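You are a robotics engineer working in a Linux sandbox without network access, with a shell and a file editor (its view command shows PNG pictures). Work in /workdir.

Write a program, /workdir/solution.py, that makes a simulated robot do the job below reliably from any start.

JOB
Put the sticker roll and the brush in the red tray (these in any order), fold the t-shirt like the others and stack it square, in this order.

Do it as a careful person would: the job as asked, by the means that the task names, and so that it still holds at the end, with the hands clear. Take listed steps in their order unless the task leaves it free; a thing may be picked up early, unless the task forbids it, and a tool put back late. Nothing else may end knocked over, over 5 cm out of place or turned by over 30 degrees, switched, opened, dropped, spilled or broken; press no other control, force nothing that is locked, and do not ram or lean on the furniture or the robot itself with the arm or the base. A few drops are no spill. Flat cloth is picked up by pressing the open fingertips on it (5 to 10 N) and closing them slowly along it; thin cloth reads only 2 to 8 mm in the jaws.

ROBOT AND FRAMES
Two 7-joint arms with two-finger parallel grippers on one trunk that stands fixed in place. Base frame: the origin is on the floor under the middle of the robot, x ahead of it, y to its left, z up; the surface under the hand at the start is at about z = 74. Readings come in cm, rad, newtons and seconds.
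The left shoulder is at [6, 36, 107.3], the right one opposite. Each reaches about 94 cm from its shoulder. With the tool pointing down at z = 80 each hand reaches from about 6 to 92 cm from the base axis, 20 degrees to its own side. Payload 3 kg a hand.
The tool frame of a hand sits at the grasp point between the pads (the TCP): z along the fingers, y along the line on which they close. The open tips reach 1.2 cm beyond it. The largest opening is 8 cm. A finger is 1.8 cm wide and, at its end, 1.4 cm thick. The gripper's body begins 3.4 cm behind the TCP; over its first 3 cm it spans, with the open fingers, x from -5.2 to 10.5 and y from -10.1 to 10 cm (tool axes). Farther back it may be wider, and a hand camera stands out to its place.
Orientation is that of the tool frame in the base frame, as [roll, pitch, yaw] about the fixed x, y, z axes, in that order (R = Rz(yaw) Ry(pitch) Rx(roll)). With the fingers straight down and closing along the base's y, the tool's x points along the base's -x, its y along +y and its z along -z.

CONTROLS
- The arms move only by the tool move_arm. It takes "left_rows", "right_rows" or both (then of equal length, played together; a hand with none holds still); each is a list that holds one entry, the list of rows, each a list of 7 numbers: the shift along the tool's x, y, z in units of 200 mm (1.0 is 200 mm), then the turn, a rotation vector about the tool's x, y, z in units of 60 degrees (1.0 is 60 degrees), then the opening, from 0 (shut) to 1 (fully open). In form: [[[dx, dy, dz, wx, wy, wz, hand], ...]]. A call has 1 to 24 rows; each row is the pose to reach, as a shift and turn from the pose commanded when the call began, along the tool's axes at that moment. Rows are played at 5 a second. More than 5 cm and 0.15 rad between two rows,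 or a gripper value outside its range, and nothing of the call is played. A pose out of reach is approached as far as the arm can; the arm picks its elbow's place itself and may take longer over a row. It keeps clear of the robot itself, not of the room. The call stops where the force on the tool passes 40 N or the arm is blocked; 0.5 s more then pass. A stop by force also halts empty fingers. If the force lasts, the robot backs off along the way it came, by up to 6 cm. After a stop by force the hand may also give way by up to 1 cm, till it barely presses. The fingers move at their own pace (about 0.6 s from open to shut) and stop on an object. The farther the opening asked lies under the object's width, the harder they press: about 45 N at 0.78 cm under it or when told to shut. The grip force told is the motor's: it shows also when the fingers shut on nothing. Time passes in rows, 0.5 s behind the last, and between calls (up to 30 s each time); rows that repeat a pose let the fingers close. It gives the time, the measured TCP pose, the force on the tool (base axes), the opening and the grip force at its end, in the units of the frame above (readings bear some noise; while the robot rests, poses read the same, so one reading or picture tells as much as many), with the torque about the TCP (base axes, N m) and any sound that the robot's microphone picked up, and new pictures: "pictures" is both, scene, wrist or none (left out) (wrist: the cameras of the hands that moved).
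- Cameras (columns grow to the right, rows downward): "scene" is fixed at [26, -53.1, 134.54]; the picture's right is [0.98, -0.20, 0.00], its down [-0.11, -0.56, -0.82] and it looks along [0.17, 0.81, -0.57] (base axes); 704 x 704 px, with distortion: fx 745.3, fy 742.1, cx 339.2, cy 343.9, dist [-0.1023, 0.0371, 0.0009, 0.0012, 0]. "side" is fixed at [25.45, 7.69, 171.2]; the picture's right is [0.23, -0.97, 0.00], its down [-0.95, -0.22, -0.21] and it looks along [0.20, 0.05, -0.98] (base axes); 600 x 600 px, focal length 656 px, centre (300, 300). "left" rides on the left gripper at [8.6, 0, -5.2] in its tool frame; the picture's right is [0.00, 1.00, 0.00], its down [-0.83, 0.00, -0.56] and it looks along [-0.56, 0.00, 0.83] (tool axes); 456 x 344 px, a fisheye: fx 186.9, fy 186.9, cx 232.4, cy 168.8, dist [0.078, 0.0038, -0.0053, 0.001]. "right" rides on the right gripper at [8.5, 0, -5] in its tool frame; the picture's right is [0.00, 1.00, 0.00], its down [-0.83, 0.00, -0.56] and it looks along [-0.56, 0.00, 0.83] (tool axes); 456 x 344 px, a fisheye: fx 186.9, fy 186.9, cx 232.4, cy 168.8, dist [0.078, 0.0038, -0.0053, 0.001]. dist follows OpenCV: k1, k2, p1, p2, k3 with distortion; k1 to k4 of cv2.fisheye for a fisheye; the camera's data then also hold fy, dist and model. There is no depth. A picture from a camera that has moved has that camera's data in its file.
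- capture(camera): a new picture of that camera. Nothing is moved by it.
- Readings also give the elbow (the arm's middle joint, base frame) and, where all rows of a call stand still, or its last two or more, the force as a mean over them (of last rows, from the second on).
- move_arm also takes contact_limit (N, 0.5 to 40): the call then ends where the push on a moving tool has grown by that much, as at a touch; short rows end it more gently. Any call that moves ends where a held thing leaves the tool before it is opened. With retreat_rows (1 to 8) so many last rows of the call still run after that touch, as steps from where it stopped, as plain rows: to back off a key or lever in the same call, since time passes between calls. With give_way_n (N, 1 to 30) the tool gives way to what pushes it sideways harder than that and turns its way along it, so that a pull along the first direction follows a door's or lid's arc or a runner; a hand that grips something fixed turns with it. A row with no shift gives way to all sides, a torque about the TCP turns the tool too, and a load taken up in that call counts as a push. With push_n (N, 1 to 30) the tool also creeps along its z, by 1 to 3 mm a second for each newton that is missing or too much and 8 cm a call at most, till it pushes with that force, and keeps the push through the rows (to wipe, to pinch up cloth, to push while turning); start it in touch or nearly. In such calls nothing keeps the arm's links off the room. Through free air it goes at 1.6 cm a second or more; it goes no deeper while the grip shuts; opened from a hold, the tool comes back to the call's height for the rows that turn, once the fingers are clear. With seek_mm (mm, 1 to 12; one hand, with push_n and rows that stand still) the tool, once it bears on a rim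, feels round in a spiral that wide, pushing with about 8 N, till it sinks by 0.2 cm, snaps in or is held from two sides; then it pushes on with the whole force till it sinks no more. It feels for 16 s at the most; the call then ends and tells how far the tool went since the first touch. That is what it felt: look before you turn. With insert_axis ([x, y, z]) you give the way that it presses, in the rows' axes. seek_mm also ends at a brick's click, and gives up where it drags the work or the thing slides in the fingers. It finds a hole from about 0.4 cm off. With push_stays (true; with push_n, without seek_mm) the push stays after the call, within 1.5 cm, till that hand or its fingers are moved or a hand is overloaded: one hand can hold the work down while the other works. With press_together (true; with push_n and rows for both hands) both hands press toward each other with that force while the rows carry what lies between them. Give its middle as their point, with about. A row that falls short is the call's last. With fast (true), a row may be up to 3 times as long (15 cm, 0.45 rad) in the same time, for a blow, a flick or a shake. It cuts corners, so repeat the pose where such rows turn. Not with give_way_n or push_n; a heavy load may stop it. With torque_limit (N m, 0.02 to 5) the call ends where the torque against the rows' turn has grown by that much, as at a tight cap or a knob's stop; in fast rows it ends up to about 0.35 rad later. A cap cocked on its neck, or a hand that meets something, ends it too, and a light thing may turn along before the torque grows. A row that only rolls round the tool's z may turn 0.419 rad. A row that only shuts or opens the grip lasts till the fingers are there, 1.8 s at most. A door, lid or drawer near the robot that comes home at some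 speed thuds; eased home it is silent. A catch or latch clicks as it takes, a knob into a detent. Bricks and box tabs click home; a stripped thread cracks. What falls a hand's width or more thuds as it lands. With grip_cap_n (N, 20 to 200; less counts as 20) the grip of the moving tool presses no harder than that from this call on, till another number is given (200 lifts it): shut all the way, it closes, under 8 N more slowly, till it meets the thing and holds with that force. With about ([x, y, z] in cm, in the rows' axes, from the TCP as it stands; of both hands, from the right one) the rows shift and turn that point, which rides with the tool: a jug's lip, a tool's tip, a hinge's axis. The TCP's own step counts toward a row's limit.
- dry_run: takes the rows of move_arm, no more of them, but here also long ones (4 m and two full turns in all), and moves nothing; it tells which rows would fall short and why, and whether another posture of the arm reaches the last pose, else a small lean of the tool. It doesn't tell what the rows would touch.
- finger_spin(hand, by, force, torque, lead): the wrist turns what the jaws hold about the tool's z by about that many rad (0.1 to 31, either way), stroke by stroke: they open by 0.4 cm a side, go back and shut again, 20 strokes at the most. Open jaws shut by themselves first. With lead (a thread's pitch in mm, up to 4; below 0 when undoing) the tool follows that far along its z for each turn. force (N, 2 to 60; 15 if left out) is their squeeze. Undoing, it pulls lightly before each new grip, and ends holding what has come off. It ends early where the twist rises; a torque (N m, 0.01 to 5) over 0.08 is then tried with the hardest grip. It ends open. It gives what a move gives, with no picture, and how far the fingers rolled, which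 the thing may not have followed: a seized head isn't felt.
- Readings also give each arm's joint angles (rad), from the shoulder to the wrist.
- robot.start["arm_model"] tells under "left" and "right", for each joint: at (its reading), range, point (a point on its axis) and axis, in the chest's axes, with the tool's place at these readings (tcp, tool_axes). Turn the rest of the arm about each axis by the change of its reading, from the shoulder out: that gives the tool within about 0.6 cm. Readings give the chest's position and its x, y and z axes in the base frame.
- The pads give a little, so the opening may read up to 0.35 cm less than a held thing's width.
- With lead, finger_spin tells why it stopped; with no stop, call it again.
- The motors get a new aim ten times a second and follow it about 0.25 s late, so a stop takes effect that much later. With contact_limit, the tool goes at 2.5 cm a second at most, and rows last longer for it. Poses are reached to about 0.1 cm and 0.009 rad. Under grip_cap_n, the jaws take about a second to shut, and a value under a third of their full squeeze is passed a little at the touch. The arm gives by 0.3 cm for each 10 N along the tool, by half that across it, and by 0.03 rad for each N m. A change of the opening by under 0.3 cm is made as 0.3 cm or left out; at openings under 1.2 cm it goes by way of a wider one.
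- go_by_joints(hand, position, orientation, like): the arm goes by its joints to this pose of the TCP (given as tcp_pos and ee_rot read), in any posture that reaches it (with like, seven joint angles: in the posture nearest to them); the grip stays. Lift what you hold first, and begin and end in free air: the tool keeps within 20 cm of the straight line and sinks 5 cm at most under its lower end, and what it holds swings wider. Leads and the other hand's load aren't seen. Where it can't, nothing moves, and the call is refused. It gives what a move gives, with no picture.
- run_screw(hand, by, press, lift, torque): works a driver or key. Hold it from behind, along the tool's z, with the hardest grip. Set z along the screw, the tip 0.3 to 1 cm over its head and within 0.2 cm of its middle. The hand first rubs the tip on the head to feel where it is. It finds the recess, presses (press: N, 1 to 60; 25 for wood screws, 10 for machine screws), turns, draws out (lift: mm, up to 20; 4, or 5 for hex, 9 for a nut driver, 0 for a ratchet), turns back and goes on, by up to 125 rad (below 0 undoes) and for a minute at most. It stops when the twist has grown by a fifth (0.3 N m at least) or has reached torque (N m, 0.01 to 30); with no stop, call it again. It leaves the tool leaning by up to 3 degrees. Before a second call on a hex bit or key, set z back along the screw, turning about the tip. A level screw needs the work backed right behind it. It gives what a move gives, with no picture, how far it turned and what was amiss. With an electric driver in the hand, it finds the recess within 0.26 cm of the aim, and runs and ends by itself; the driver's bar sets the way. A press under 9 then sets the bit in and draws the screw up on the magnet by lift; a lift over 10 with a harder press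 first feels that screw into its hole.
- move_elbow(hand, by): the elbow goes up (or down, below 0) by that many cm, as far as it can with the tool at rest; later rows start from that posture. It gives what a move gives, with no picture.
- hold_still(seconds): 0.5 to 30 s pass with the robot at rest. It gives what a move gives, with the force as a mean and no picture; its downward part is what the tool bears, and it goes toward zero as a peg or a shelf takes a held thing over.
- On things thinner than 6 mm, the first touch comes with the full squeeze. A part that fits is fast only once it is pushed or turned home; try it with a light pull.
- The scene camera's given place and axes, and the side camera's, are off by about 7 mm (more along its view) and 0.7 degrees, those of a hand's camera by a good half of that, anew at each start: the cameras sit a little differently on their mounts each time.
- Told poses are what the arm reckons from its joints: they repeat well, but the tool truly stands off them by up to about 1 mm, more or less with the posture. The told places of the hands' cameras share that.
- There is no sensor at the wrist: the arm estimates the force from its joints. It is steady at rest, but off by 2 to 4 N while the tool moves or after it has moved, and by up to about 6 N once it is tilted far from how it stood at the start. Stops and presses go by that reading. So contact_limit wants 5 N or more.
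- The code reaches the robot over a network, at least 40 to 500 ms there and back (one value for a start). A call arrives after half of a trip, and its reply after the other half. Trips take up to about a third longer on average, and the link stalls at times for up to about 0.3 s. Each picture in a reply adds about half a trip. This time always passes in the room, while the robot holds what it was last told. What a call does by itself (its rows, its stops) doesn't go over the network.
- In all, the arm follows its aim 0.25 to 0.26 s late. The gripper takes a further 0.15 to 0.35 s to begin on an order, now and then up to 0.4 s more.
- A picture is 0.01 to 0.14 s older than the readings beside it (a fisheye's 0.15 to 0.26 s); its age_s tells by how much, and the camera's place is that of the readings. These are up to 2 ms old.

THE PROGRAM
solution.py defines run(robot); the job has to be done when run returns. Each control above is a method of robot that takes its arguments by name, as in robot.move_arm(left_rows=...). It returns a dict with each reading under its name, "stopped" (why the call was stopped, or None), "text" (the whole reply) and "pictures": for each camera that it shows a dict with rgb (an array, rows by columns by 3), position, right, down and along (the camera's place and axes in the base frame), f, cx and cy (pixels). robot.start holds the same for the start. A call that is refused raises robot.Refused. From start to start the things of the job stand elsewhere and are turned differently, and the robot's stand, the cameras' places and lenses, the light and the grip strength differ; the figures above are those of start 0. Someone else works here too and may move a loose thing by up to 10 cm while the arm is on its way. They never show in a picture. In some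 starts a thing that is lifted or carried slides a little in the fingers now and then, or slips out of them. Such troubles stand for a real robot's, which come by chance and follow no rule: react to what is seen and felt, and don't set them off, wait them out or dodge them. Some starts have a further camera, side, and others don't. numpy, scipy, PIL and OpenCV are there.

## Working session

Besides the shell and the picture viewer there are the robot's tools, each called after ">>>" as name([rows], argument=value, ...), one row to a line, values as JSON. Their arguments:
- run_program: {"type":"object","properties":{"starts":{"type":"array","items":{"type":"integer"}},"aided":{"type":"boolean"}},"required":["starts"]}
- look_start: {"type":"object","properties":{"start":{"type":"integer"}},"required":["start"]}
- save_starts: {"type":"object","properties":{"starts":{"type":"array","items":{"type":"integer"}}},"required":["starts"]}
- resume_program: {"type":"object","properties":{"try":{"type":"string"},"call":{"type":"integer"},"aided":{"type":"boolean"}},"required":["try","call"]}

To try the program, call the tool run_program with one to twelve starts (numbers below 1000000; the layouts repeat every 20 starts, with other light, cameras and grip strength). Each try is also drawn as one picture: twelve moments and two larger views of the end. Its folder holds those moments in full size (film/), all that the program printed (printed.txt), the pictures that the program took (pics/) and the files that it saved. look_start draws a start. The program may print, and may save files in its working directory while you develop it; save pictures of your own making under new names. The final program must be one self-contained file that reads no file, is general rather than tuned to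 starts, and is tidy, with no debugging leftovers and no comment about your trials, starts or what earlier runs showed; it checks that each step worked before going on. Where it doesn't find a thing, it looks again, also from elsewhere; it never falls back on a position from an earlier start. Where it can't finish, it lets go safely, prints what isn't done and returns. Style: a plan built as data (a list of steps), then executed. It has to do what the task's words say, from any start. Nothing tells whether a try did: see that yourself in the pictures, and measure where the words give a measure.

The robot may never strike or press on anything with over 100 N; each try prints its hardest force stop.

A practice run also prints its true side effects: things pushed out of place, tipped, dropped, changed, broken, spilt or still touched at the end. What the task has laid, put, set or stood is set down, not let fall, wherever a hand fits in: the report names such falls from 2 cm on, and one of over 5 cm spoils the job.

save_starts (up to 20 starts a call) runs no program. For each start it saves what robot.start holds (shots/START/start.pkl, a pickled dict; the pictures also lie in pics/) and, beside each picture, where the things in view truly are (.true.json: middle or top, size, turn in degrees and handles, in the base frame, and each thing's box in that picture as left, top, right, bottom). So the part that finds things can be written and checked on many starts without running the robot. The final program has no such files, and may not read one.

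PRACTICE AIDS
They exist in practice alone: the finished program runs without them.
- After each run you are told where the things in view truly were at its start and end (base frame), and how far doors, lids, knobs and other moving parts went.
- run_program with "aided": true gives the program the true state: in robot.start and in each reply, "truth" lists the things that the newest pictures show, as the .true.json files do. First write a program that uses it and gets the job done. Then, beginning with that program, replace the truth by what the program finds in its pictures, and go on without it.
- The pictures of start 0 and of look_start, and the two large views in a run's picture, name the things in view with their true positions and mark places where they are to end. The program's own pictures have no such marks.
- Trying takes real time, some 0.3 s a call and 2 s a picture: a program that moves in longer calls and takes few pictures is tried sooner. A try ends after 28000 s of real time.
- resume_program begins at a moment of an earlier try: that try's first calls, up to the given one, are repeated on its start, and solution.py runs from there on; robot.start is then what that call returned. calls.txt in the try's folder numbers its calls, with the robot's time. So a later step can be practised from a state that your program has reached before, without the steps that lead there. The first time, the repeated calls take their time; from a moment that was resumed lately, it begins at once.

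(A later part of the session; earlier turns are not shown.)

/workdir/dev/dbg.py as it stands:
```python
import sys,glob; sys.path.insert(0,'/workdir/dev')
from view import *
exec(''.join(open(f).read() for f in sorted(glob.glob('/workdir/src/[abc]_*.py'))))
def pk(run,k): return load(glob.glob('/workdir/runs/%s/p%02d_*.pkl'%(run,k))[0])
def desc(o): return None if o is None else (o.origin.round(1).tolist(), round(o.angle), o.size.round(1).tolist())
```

>>> run_program(starts=[324,325,326,327,328,329,330,331,332,333,334,337])

```text
start 324: the program ran to its end; ended at 367 s after 182 calls; force stops 0; side effects: none; picture: runs/048_start324/film.png
truly, at the start (base frame, cm): sticker roll middle [56.6, 7.9, 75.5], turned 106.0 degrees; red tray top [43.0, 13.0, 74.4], turned 90.0 degrees; brush middle [59.9, 25.4, 75.2], turned 149.0 degrees; teal t-shirt middle [60.9, -23.0, 74.2], its own corners (two of the hem, then the upper outer ends) [[34.9, -41.2, 74.2], [34.9, -4.8, 74.3], [73.6, 4.5, 74.3], [73.6, -50.4, 74.3]], the middle of its top edge [83.3, -23.0, 74.2], 100% lying open; red tray middle [43.0, 13.0, 75.5], turned -90.0 degrees; box lid middle [91.0, 29.0, 84.2], turned -86.0 degrees; shoe box middle [91.0, 29.0, 79.8], turned -86.0 degrees
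truly, at the end (base frame, cm): sticker roll middle [43.0, 10.0, 75.9], turned 85.0 degrees; red tray top [43.0, 13.0, 74.4], turned 90.0 degrees; brush middle [42.8, 15.6, 75.6], turned -180.0 degrees; teal t-shirt middle [52.0, -65.9, 79.2], its own corners (two of the hem, then the upper outer ends) [[61.1, -54.5, 78.7], [64.0, -64.0, 79.3], [51.5, -59.2, 79.8], [56.0, -70.6, 79.1]], the middle of its top edge [62.6, -61.4, 79.0], 28% lying open; red tray middle [43.0, 13.0, 75.5], turned -90.0 degrees; folded teal t-shirt middle [52.9, -66.1, 77.1], turned -68.0 degrees; folded teal t-shirt middle [53.9, -65.0, 75.0], turned -71.0 degrees; box lid middle [91.0, 29.0, 84.2], turned -86.0 degrees
Done

start 325: the program ran to its end; ended at 377 s after 176 calls; force stops 0; side effects: none; picture: runs/048_start325/film.png
truly, at the start (base frame, cm): sticker roll middle [65.5, 8.5, 75.5], turned -83.0 degrees; red tray top [38.0, 13.0, 74.4], turned 90.0 degrees; brush middle [53.2, 7.6, 75.2], turned 74.0 degrees; teal t-shirt middle [55.9, -23.0, 74.2], its own corners (two of the hem, then the upper outer ends) [[29.9, -41.2, 74.2], [29.9, -4.8, 74.3], [68.6, 4.5, 74.3], [68.6, -50.4, 74.3]], the middle of its top edge [78.3, -23.0, 74.2], 100% lying open; red tray middle [38.0, 13.0, 75.5], turned -90.0 degrees; box lid middle [86.0, 29.0, 84.2], turned -86.0 degrees
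truly, at the end (base frame, cm): sticker roll middle [38.3, 17.2, 75.9], turned -104.0 degrees; red tray top [38.0, 13.0, 74.4], turned 90.0 degrees; brush middle [38.4, 9.9, 75.6], turned 180.0 degrees; teal t-shirt middle [47.2, -64.4, 79.1], its own corners (two of the hem, then the upper outer ends) [[59.1, -58.3, 78.7], [60.6, -66.6, 78.8], [49.1, -58.3, 79.9], [49.7, -70.1, 79.1]], the middle of its top edge [58.5, -62.6, 79.0], 28% lying open; red tray middle [38.0, 13.0, 75.5], turned -90.0 degrees; folded teal t-shirt middle [47.4, -64.8, 77.1], turned -84.0 degrees; folded teal t-shirt middle [49.0, -63.8, 75.0], turned -86.0 degrees; box lid middle [86.0, 29.0, 84.2], turned -86.0 degrees; shoe box middle [86.0, 29.0, 79.8], turned -86.0 degrees
Done

start 326: the program ran to its end; ended at 396 s after 192 calls; force stops 2, the hardest at 40 N; side effects: none; picture: runs/048_start326/film.png
truly, at the start (base frame, cm): sticker roll middle [53.6, 15.4, 75.5], turned 80.0 degrees; red tray top [38.0, 28.0, 74.4], turned 90.0 degrees; brush middle [62.7, 35.1, 75.2], turned -139.0 degrees; teal t-shirt middle [55.9, -8.0, 74.2], its own corners (two of the hem, then the upper outer ends) [[29.9, -26.2, 74.2], [29.9, 10.2, 74.3], [68.6, 19.5, 74.3], [68.6, -35.4, 74.3]], the middle of its top edge [78.3, -8.0, 74.2], 100% lying open; red tray middle [38.0, 28.0, 75.5], turned -90.0 degrees; box lid middle [86.0, 44.0, 84.2], turned -86.0 degrees; shoe box middle [86.0, 44.0, 79.8], turned -86.0 degrees; folded teal t-shirt middle [44.1, -44.3, 77.1], turned -89.0 degrees; folded teal t-shirt middle [45.0, -43.9, 75.0], turned -91.0 degrees
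truly, at the end (base frame, cm): sticker roll middle [38.2, 32.2, 75.9], turned 60.0 degrees; red tray top [38.0, 28.0, 74.4], turned 90.0 degrees; brush middle [37.9, 24.9, 75.6], turned -180.0 degrees; teal t-shirt middle [43.3, -43.4, 79.1], its own corners (two of the hem, then the upper outer ends) [[55.9, -37.3, 79.0], [56.9, -48.3, 79.2], [45.5, -37.8, 79.6], [45.9, -48.8, 79.1]], the middle of its top edge [54.1, -43.2, 78.8], 30% lying open; folded teal t-shirt middle [44.1, -44.3, 77.1], turned -89.0 degrees; folded teal t-shirt middle [45.0, -43.9, 75.0], turned -91.0 degrees; red tray middle [38.0, 28.0, 75.5], turned -90.0 degrees; box lid middle [86.0, 44.0, 84.2], turned -86.0 degrees
Done

start 327: the program ran to its end; ended at 453 s after 242 calls; force stops 1, the hardest at 40 N; side effects: none; picture: runs/048_start327/film.png
truly, at the start (base frame, cm): sticker roll middle [60.5, 18.6, 75.5], turned -51.0 degrees; red tray top [38.0, 23.0, 74.4], turned 90.0 degrees; brush middle [65.0, 30.4, 75.2], turned 111.0 degrees; teal t-shirt middle [55.9, -13.0, 74.2], its own corners (two of the hem, then the upper outer ends) [[29.9, -31.2, 74.2], [29.9, 5.2, 74.3], [68.6, 14.5, 74.3], [68.6, -40.5, 74.3]], the middle of its top edge [78.3, -13.0, 74.2], 100% lying open; red tray middle [38.0, 23.0, 75.5], turned -90.0 degrees; box lid middle [86.0, 39.0, 84.2], turned -86.0 degrees
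truly, at the end (base frame, cm): sticker roll middle [38.0, 20.5, 75.9], turned -71.0 degrees; red tray top [38.0, 23.0, 74.4], turned 90.0 degrees; brush middle [38.1, 26.1, 75.6], turned 180.0 degrees; teal t-shirt middle [52.3, -56.7, 79.1], its own corners (two of the hem, then the upper outer ends) [[62.2, -48.8, 79.2], [65.8, -56.1, 79.0], [51.8, -50.9, 79.6], [56.3, -60.6, 79.0]], the middle of its top edge [63.2, -52.4, 79.5], 27% lying open; red tray middle [38.0, 23.0, 75.5], turned -90.0 degrees; folded teal t-shirt middle [52.2, -56.1, 77.1], turned -64.0 degrees; folded teal t-shirt middle [53.0, -55.2, 75.0], turned -66.0 degrees; box lid middle [86.0, 39.0, 84.2], turned -86.0 degrees
Trying to put the brush in the tray: the brush is not in the fingers
Trying to put the brush in the tray: the arm was stopped (stopped in row 5 (left hand): the force on the tool passed its limit at 40 N (the readings are from after the stop); the commanded pose is now the measured one)
Trying to put the brush in the tray: the arm was stopped (stopped in row 8 (left hand): the held thing left the tool; the commanded pose is now the measured one)
Trying to put the brush in the tray: the arm was stopped (stopped in row 8 (left hand): the held thing left the tool; the commanded pose is now the measured one)
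Done

start 328: the program ran to its end; ended at 346 s after 184 calls; force stops 0; side effects: none; picture: runs/048_start328/film.png
truly, at the start (base frame, cm): sticker roll middle [64.2, 16.9, 75.5], turned 45.0 degrees; red tray top [43.0, 18.0, 74.4], turned 90.0 degrees; brush middle [65.8, 30.5, 75.2], turned -131.0 degrees; teal t-shirt middle [60.9, -18.0, 74.2], its own corners (two of the hem, then the upper outer ends) [[34.9, -36.2, 74.2], [34.9, 0.2, 74.3], [73.6, 9.5, 74.3], [73.6, -45.5, 74.3]], the middle of its top edge [83.3, -18.0, 74.2], 100% lying open; red tray middle [43.0, 18.0, 75.5], turned -90.0 degrees
truly, at the end (base frame, cm): sticker roll middle [43.3, 20.8, 75.9], turned 39.0 degrees; red tray top [43.0, 18.0, 74.4], turned 90.0 degrees; brush middle [42.8, 14.7, 75.6], turned 180.0 degrees; teal t-shirt middle [52.9, -58.4, 79.1], its own corners (two of the hem, then the upper outer ends) [[64.9, -53.8, 79.2], [65.4, -62.0, 79.1], [55.3, -52.3, 79.6], [55.2, -64.1, 79.1]], the middle of its top edge [64.7, -57.7, 79.2], 27% lying open; red tray middle [43.0, 18.0, 75.5], turned -90.0 degrees; folded teal t-shirt middle [53.6, -58.3, 77.1], turned -87.0 degrees; folded teal t-shirt middle [54.6, -57.6, 75.0], turned -89.0 degrees; box lid middle [91.0, 34.0, 84.2], turned -86.0 degrees
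Trying to put the brush in the tray: the brush is not in the fingers
Done

start 329: the program ran to its end; ended at 361 s after 188 calls; force stops 0; side effects: none; picture: runs/048_start329/film.png
truly, at the start (base frame, cm): sticker roll middle [36.0, 33.6, 75.5], turned 97.0 degrees; red tray top [33.0, 18.0, 74.4], turned 90.0 degrees; brush middle [55.9, 21.9, 75.2], turned 162.0 degrees; teal t-shirt middle [50.9, -18.0, 74.2], its own corners (two of the hem, then the upper outer ends) [[24.9, -36.2, 74.2], [24.9, 0.2, 74.3], [63.6, 9.5, 74.3], [63.6, -45.4, 74.3]], the middle of its top edge [73.3, -18.0, 74.2], 100% lying open; box lid middle [81.0, 34.0, 84.2], turned -86.0 degrees; shoe box middle [81.0, 34.0, 79.8], turned -86.0 degrees; red tray middle [33.0, 18.0, 75.5], turned -90.0 degrees
truly, at the end (base frame, cm): sticker roll middle [33.0, 20.6, 75.9], turned 76.0 degrees; red tray top [33.0, 18.0, 74.4], turned 90.0 degrees; brush middle [33.0, 14.8, 75.6], turned 180.0 degrees; teal t-shirt middle [37.8, -57.8, 79.1], its own corners (two of the hem, then the upper outer ends) [[49.9, -51.0, 78.5], [50.2, -59.7, 79.3], [40.2, -51.5, 79.6], [41.1, -62.4, 79.1]], the middle of its top edge [49.2, -56.4, 79.4], 28% lying open; red tray middle [33.0, 18.0, 75.5], turned -90.0 degrees; folded teal t-shirt middle [37.9, -58.0, 77.1], turned -82.0 degrees; folded teal t-shirt middle [39.1, -56.9, 75.0], turned -84.0 degrees; box lid middle [81.0, 34.0, 84.2], turned -86.0 degrees; shoe box middle [81.0, 34.0, 79.8], turned -86.0 degrees
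Trying to put the brush in the tray: the hand meets something on its way down
Done

start 330: the program ran to its end; ended at 382 s after 169 calls; force stops 0; side effects: none; picture: runs/048_start330/film.png
truly, at the start (base frame, cm): sticker roll middle [42.2, 23.0, 75.5], turned 29.0 degrees; red tray top [48.8, 38.5, 74.4], turned 79.0 degrees; brush middle [63.7, 34.6, 75.2], turned 157.0 degrees; teal t-shirt middle [60.9, -8.0, 74.2], its own corners (two of the hem, then the upper outer ends) [[34.9, -26.2, 74.2], [34.9, 10.2, 74.3], [73.6, 19.5, 74.3], [73.6, -35.4, 74.3]], the middle of its top edge [83.3, -8.0, 74.2], 100% lying open; red tray middle [48.8, 38.5, 75.5], turned -101.0 degrees
truly, at the end (base frame, cm): sticker roll middle [49.6, 42.1, 75.9], turned -1.0 degrees; red tray top [48.8, 38.5, 74.4], turned 79.0 degrees; brush middle [48.3, 35.8, 75.6], turned 169.0 degrees; teal t-shirt middle [56.6, -49.0, 79.1], its own corners (two of the hem, then the upper outer ends) [[68.1, -43.2, 79.1], [69.0, -52.2, 79.2], [60.5, -45.1, 79.4], [60.1, -54.1, 79.2]], the middle of its top edge [68.5, -48.6, 79.0], 28% lying open; folded teal t-shirt middle [57.1, -50.0, 77.1], turned -90.0 degrees; red tray middle [48.8, 38.5, 75.5], turned -101.0 degrees
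Done

start 331: the program ran to its end; ended at 344 s after 176 calls; force stops 0; side effects: none; picture: runs/048_start331/film.png
truly, at the start (base frame, cm): sticker roll middle [51.6, 15.4, 75.5], turned 71.0 degrees; red tray top [33.0, 23.0, 74.4], turned 90.0 degrees; brush middle [48.0, 24.9, 75.2], turned -17.0 degrees; teal t-shirt middle [50.9, -13.0, 74.2], its own corners (two of the hem, then the upper outer ends) [[24.9, -31.2, 74.2], [24.9, 5.2, 74.3], [63.6, 14.5, 74.3], [63.6, -40.4, 74.3]], the middle of its top edge [73.3, -13.0, 74.2], 100% lying open; red tray middle [33.0, 23.0, 75.5], turned -90.0 degrees; box lid middle [81.0, 39.0, 84.2], turned -86.0 degrees
truly, at the end (base frame, cm): sticker roll middle [33.1, 26.0, 75.9], turned 52.0 degrees; red tray top [33.0, 23.0, 74.4], turned 90.0 degrees; brush middle [33.2, 20.0, 75.6], turned 0.0 degrees; teal t-shirt middle [36.4, -52.4, 79.1], its own corners (two of the hem, then the upper outer ends) [[47.2, -46.2, 79.1], [48.7, -54.8, 79.1], [38.5, -45.9, 79.6], [39.4, -57.5, 79.3]], the middle of its top edge [48.7, -50.5, 79.0], 28% lying open; red tray middle [33.0, 23.0, 75.5], turned -90.0 degrees; folded teal t-shirt middle [38.4, -52.0, 75.0], turned -87.0 degrees; box lid middle [81.0, 39.0, 84.2], turned -86.0 degrees; shoe box middle [81.0, 39.0, 79.8], turned -86.0 degrees
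Done

start 332: the program ran to its end; ended at 390 s after 197 calls; force stops 3, the hardest at 40 N; side effects: none; picture: runs/048_start332/film.png
truly, at the start (base frame, cm): sticker roll middle [51.2, 10.7, 75.5], turned 172.0 degrees; red tray top [33.0, 13.0, 74.4], turned 90.0 degrees; brush middle [46.0, 20.5, 75.2], turned -118.0 degrees; teal t-shirt middle [50.9, -23.0, 74.2], its own corners (two of the hem, then the upper outer ends) [[24.9, -41.2, 74.2], [24.9, -4.8, 74.3], [63.6, 4.5, 74.3], [63.6, -50.5, 74.3]], the middle of its top edge [73.3, -23.0, 74.2], 100% lying open; box lid middle [81.0, 29.0, 84.2], turned -86.0 degrees; shoe box middle [81.0, 29.0, 79.8], turned -86.0 degrees; red tray middle [33.0, 13.0, 75.5], turned -90.0 degrees
truly, at the end (base frame, cm): sticker roll middle [32.9, 9.9, 75.9], turned 151.0 degrees; red tray top [33.0, 13.0, 74.4], turned 90.0 degrees; brush middle [32.7, 15.9, 75.6], turned 1.0 degrees; teal t-shirt middle [41.2, -63.7, 79.1], its own corners (two of the hem, then the upper outer ends) [[53.7, -59.5, 79.2], [53.5, -68.2, 79.1], [44.5, -57.9, 79.5], [43.5, -69.2, 79.1]], the middle of its top edge [52.8, -63.3, 79.7], 28% lying open; red tray middle [33.0, 13.0, 75.5], turned -90.0 degrees; box lid middle [81.0, 29.0, 84.2], turned -86.0 degrees; folded teal t-shirt middle [41.8, -63.8, 77.1], turned -89.0 degrees; folded teal t-shirt middle [42.7, -63.4, 75.0], turned -91.0 degrees; shoe box middle [81.0, 29.0, 79.8], turned -86.0 degrees
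Trying to fold the shirt in half: the fingers take up no cloth
Done

start 333: the program ran to its end; ended at 401 s after 183 calls; force stops 0; side effects: none; picture: runs/048_start333/film.png
truly, at the start (base frame, cm): sticker roll middle [49.3, 17.8, 75.5], turned 119.0 degrees; red tray top [33.0, 23.0, 74.4], turned 90.0 degrees; brush middle [49.6, 35.6, 75.2], turned 87.0 degrees; teal t-shirt middle [50.9, -13.0, 74.2], its own corners (two of the hem, then the upper outer ends) [[24.9, -31.2, 74.2], [24.9, 5.2, 74.3], [63.6, 14.5, 74.3], [63.6, -40.4, 74.3]], the middle of its top edge [73.3, -13.0, 74.2], 100% lying open; red tray middle [33.0, 23.0, 75.5], turned -90.0 degrees; box lid middle [81.0, 39.0, 84.2], turned -86.0 degrees
truly, at the end (base frame, cm): sticker roll middle [33.1, 25.5, 75.9], turned 99.0 degrees; red tray top [33.0, 23.0, 74.4], turned 90.0 degrees; brush middle [33.2, 19.8, 75.6], turned -179.0 degrees; teal t-shirt middle [45.7, -56.9, 79.1], its own corners (two of the hem, then the upper outer ends) [[57.3, -50.4, 78.9], [58.3, -59.9, 79.1], [47.8, -50.9, 79.7], [49.3, -62.3, 79.1]], the middle of its top edge [57.4, -55.7, 78.9], 28% lying open; red tray middle [33.0, 23.0, 75.5], turned -90.0 degrees; folded teal t-shirt middle [45.8, -56.7, 77.1], turned -81.0 degrees; folded teal t-shirt middle [47.5, -55.5, 75.0], turned -83.0 degrees; box lid middle [81.0, 39.0, 84.2], turned -86.0 degrees; shoe box middle [81.0, 39.0, 79.8], turned -86.0 degrees
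Done

start 334: the program ran to its end; ended at 377 s after 178 calls; force stops 0; side effects: none; picture: runs/048_start334/film.png
truly, at the start (base frame, cm): sticker roll middle [62.6, 15.5, 75.5], turned -146.0 degrees; red tray top [36.5, 17.7, 74.4], turned 2.0 degrees; brush middle [52.8, 9.6, 75.2], turned 4.0 degrees; teal t-shirt middle [50.9, -23.0, 74.2], its own corners (two of the hem, then the upper outer ends) [[24.9, -41.2, 74.2], [24.9, -4.8, 74.3], [63.6, 4.5, 74.3], [63.6, -50.4, 74.3]], the middle of its top edge [73.3, -23.0, 74.2], 100% lying open; box lid middle [81.0, 29.0, 84.2], turned -86.0 degrees; shoe box middle [81.0, 29.0, 79.8], turned -86.0 degrees; red tray middle [36.5, 17.7, 75.5], turned -178.0 degrees; folded teal t-shirt middle [44.6, -64.2, 77.1], turned -93.0 degrees; folded teal t-shirt middle [45.5, -64.2, 75.0], turned -96.0 degrees
truly, at the end (base frame, cm): sticker roll middle [39.4, 17.5, 75.9], turned -144.0 degrees; red tray top [36.5, 17.7, 74.4], turned 2.0 degrees; brush middle [33.5, 17.6, 75.6], turned -89.0 degrees; teal t-shirt middle [44.0, -64.8, 79.1], its own corners (two of the hem, then the upper outer ends) [[56.5, -61.6, 79.1], [56.0, -70.3, 79.1], [46.6, -59.0, 79.5], [46.2, -70.4, 79.3]], the middle of its top edge [55.7, -65.7, 79.4], 28% lying open; red tray middle [36.5, 17.7, 75.5], turned -178.0 degrees; box lid middle [81.0, 29.0, 84.2], turned -86.0 degrees; folded teal t-shirt middle [44.4, -64.2, 77.1], turned -94.0 degrees; folded teal t-shirt middle [45.5, -64.2, 75.0], turned -96.0 degrees; shoe box middle [81.0, 29.0, 79.8], turned -86.0 degrees
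Done

start 337: the program ran to its end; ended at 343 s after 183 calls; force stops 0; side effects: none; picture: runs/048_start337/film.png
truly, at the start (base frame, cm): sticker roll middle [60.1, 15.3, 75.5], turned 63.0 degrees; red tray top [43.0, 23.0, 74.4], turned 90.0 degrees; brush middle [62.5, 25.3, 75.2], turned 26.0 degrees; teal t-shirt middle [60.9, -13.0, 74.2], its own corners (two of the hem, then the upper outer ends) [[34.9, -31.2, 74.2], [34.9, 5.2, 74.3], [73.6, 14.5, 74.3], [73.6, -40.5, 74.3]], the middle of its top edge [83.3, -13.0, 74.2], 100% lying open; red tray middle [43.0, 23.0, 75.5], turned -90.0 degrees
truly, at the end (base frame, cm): sticker roll middle [43.0, 20.4, 75.9], turned 44.0 degrees; red tray top [43.0, 23.0, 74.4], turned 90.0 degrees; brush middle [43.1, 26.2, 75.6], turned 0.0 degrees; teal t-shirt middle [56.7, -55.5, 79.1], its own corners (two of the hem, then the upper outer ends) [[66.5, -46.6, 78.6], [69.8, -53.8, 79.0], [56.6, -48.9, 79.7], [60.7, -60.7, 79.1]], the middle of its top edge [67.1, -50.9, 79.0], 28% lying open; red tray middle [43.0, 23.0, 75.5], turned -90.0 degrees; folded teal t-shirt middle [56.7, -56.0, 77.1], turned -66.0 degrees; folded teal t-shirt middle [57.8, -55.0, 75.0], turned -68.0 degrees
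Trying to put the brush in the tray: the hand meets something on its way down
Done
```

```bash
cd /workdir && md5sum solution.py dev/final_v3.txt && python3 dev/fin.py 048 "324:52.9,-66.1,-68 325:47.4,-64.8,-84 326:44.1,-44.3,-89 327:52.2,-56.1,-64 328:53.6,-58.3,-87 329:37.9,-58.0,-82 330:57.1,-50.0,-90 331:37.3,-52.8,-85 332:41.8,-63.8,-89 333:45.8,-56.7,-81 334:44.4,-64.2,-94 337:56.7,-56.0,-66"
```

```text
f204e29ac4b39fecdd23f390bf3d60fc  solution.py
f204e29ac4b39fecdd23f390bf3d60fc  dev/final_v3.txt
324 beyond pile: collar 0.6 fold -0.0 left 0.8 right -0.5 | outline 24.8 x 21.4 turned 1.8 fill 0.92 | collar off 0.2 | creased 11
325 beyond pile: collar 0.9 fold -0.4 left 0.8 right -0.7 | outline 24.8 x 21.4 turned 2.2 fill 0.93 | collar off 0.7 | creased 4
326 beyond pile: collar 0.8 fold 0.1 left 1.6 right -0.7 | outline 25.2 x 22.4 turned 2.0 fill 0.92 | collar off 0.7 | creased 21
327 beyond pile: collar 1.5 fold -0.3 left -0.6 right 0.9 | outline 25.2 x 21.5 turned -4.6 fill 0.89 | collar off -0.2 | creased 12
328 beyond pile: collar 0.8 fold 0.3 left -0.1 right 0.0 | outline 25.4 x 21.4 turned 0.9 fill 0.91 | collar off -0.3 | creased 9
329 beyond pile: collar 0.7 fold 0.1 left 0.7 right 0.0 | outline 25.2 x 22.3 turned 0.1 fill 0.89 | collar off 0.5 | creased 6
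330 beyond pile: collar 1.0 fold 0.6 left 1.8 right -0.8 | outline 25.5 x 22.2 turned 2.5 fill 0.90 | collar off 1.6 | creased 8
331 beyond pile: collar 1.0 fold 0.8 left 1.0 right -0.3 | outline 25.7 x 21.5 turned 4.2 fill 0.91 | collar off 0.8 | creased 9
332 beyond pile: collar 0.8 fold -0.0 left 0.4 right 0.0 | outline 25.2 x 21.8 turned -1.0 fill 0.91 | collar off 0.7 | creased 6
333 beyond pile: collar 1.1 fold -0.2 left -0.2 right 0.4 | outline 25.1 x 21.6 turned -2.1 fill 0.91 | collar off -0.6 | creased 10
334 beyond pile: collar 0.9 fold -0.2 left -0.4 right 0.7 | outline 25.0 x 21.9 turned 0.6 fill 0.90 | collar off -0.3 | creased 5
337 beyond pile: collar 1.2 fold -0.5 left 0.3 right -0.5 | outline 25.1 x 21.2 turned -0.0 fill 0.92 | collar off 0.8 | creased 16
```

View /workdir/v/a.jpg

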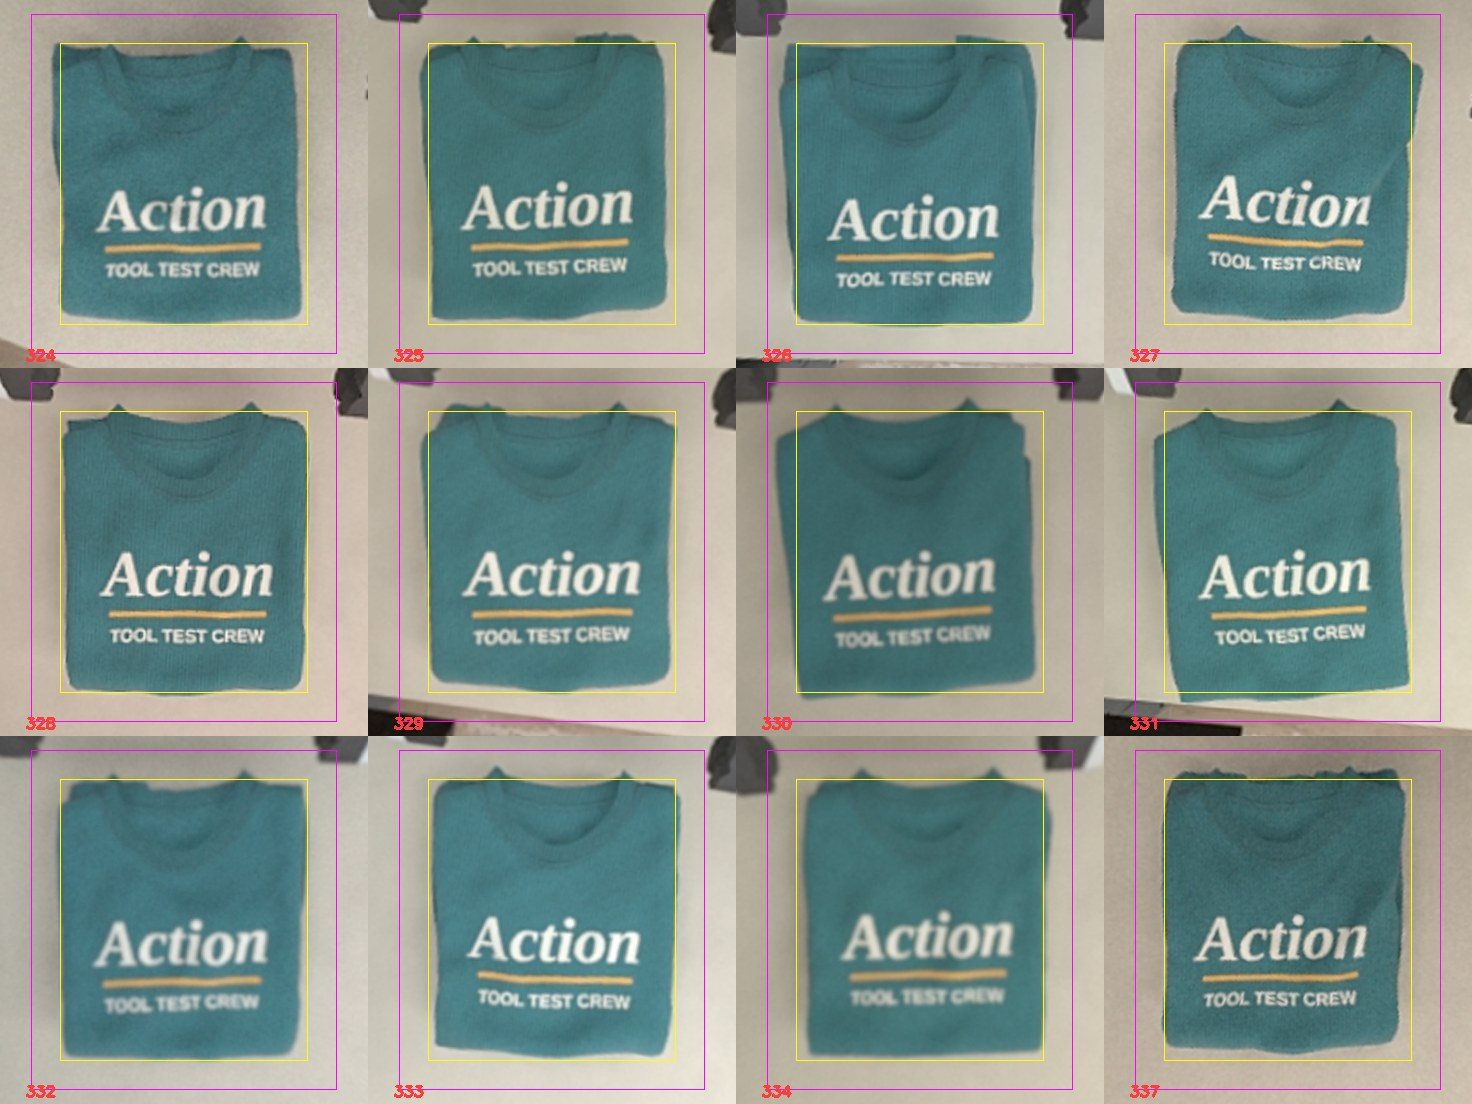

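```bash
cd /workdir && ls; ls -d */048* 2>/dev/null | head -20; ls dev; cat dev/raw.py | head -40
```

```text
build.sh
dev
pics
runs
shots
solution.py
src
start0
v
runs/048_start324
runs/048_start325
runs/048_start326
runs/048_start327
runs/048_start328
runs/048_start329
runs/048_start330
runs/048_start331
runs/048_start332
runs/048_start333
runs/048_start334
runs/048_start337
base.py
cloth.py
cloth2.py
col.py
corn.py
dbg.py
e1.py
e2.py
e3.py
e4.py
e4b.py
e5.py
e6.py
e7.py
e8.py
e9.py
ed.py
exp.py
fake.py
fake2.py
fin.py
final_v1.txt
final_v2.txt
final_v3.txt
fp.py
grid.py
hook.py
kin.py
lag.py
lines.py
log.py
lu.py
mkres.py
mkres2.py
multi.py
nh.py
raw.py
rb.sh
resume.py
room.py
seq.py
sh.py
short.py
show.py
sig.py
sigs.py
skew.py
src_v1
src_v2
st.py
states.py
t_vis.py
trial.py
var.py
view.py
vis.py
# raw.py run hand from [to] : sheet of raw pictures
exec(open('/workdir/dev/dbg.py').read())
run,hand,a=sys.argv[1],sys.argv[2],int(sys.argv[3]); b=int(sys.argv[4]) if len(sys.argv)>4 else 999
fs=[f for f in sorted(glob.glob('/workdir/runs/%s/pics/*_%s.png'%(run,hand))) if a<=int(os.path.basename(f)[:3])<=b]
sheet([cv2.resize(load(f)['rgb'],None,fx=.7,fy=.7,interpolation=cv2.INTER_AREA) for f in fs],sys.argv[5] if len(sys.argv)>5 else '/workdir/v/a.jpg',4,None,[os.path.basename(f)[:3] for f in fs])
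```

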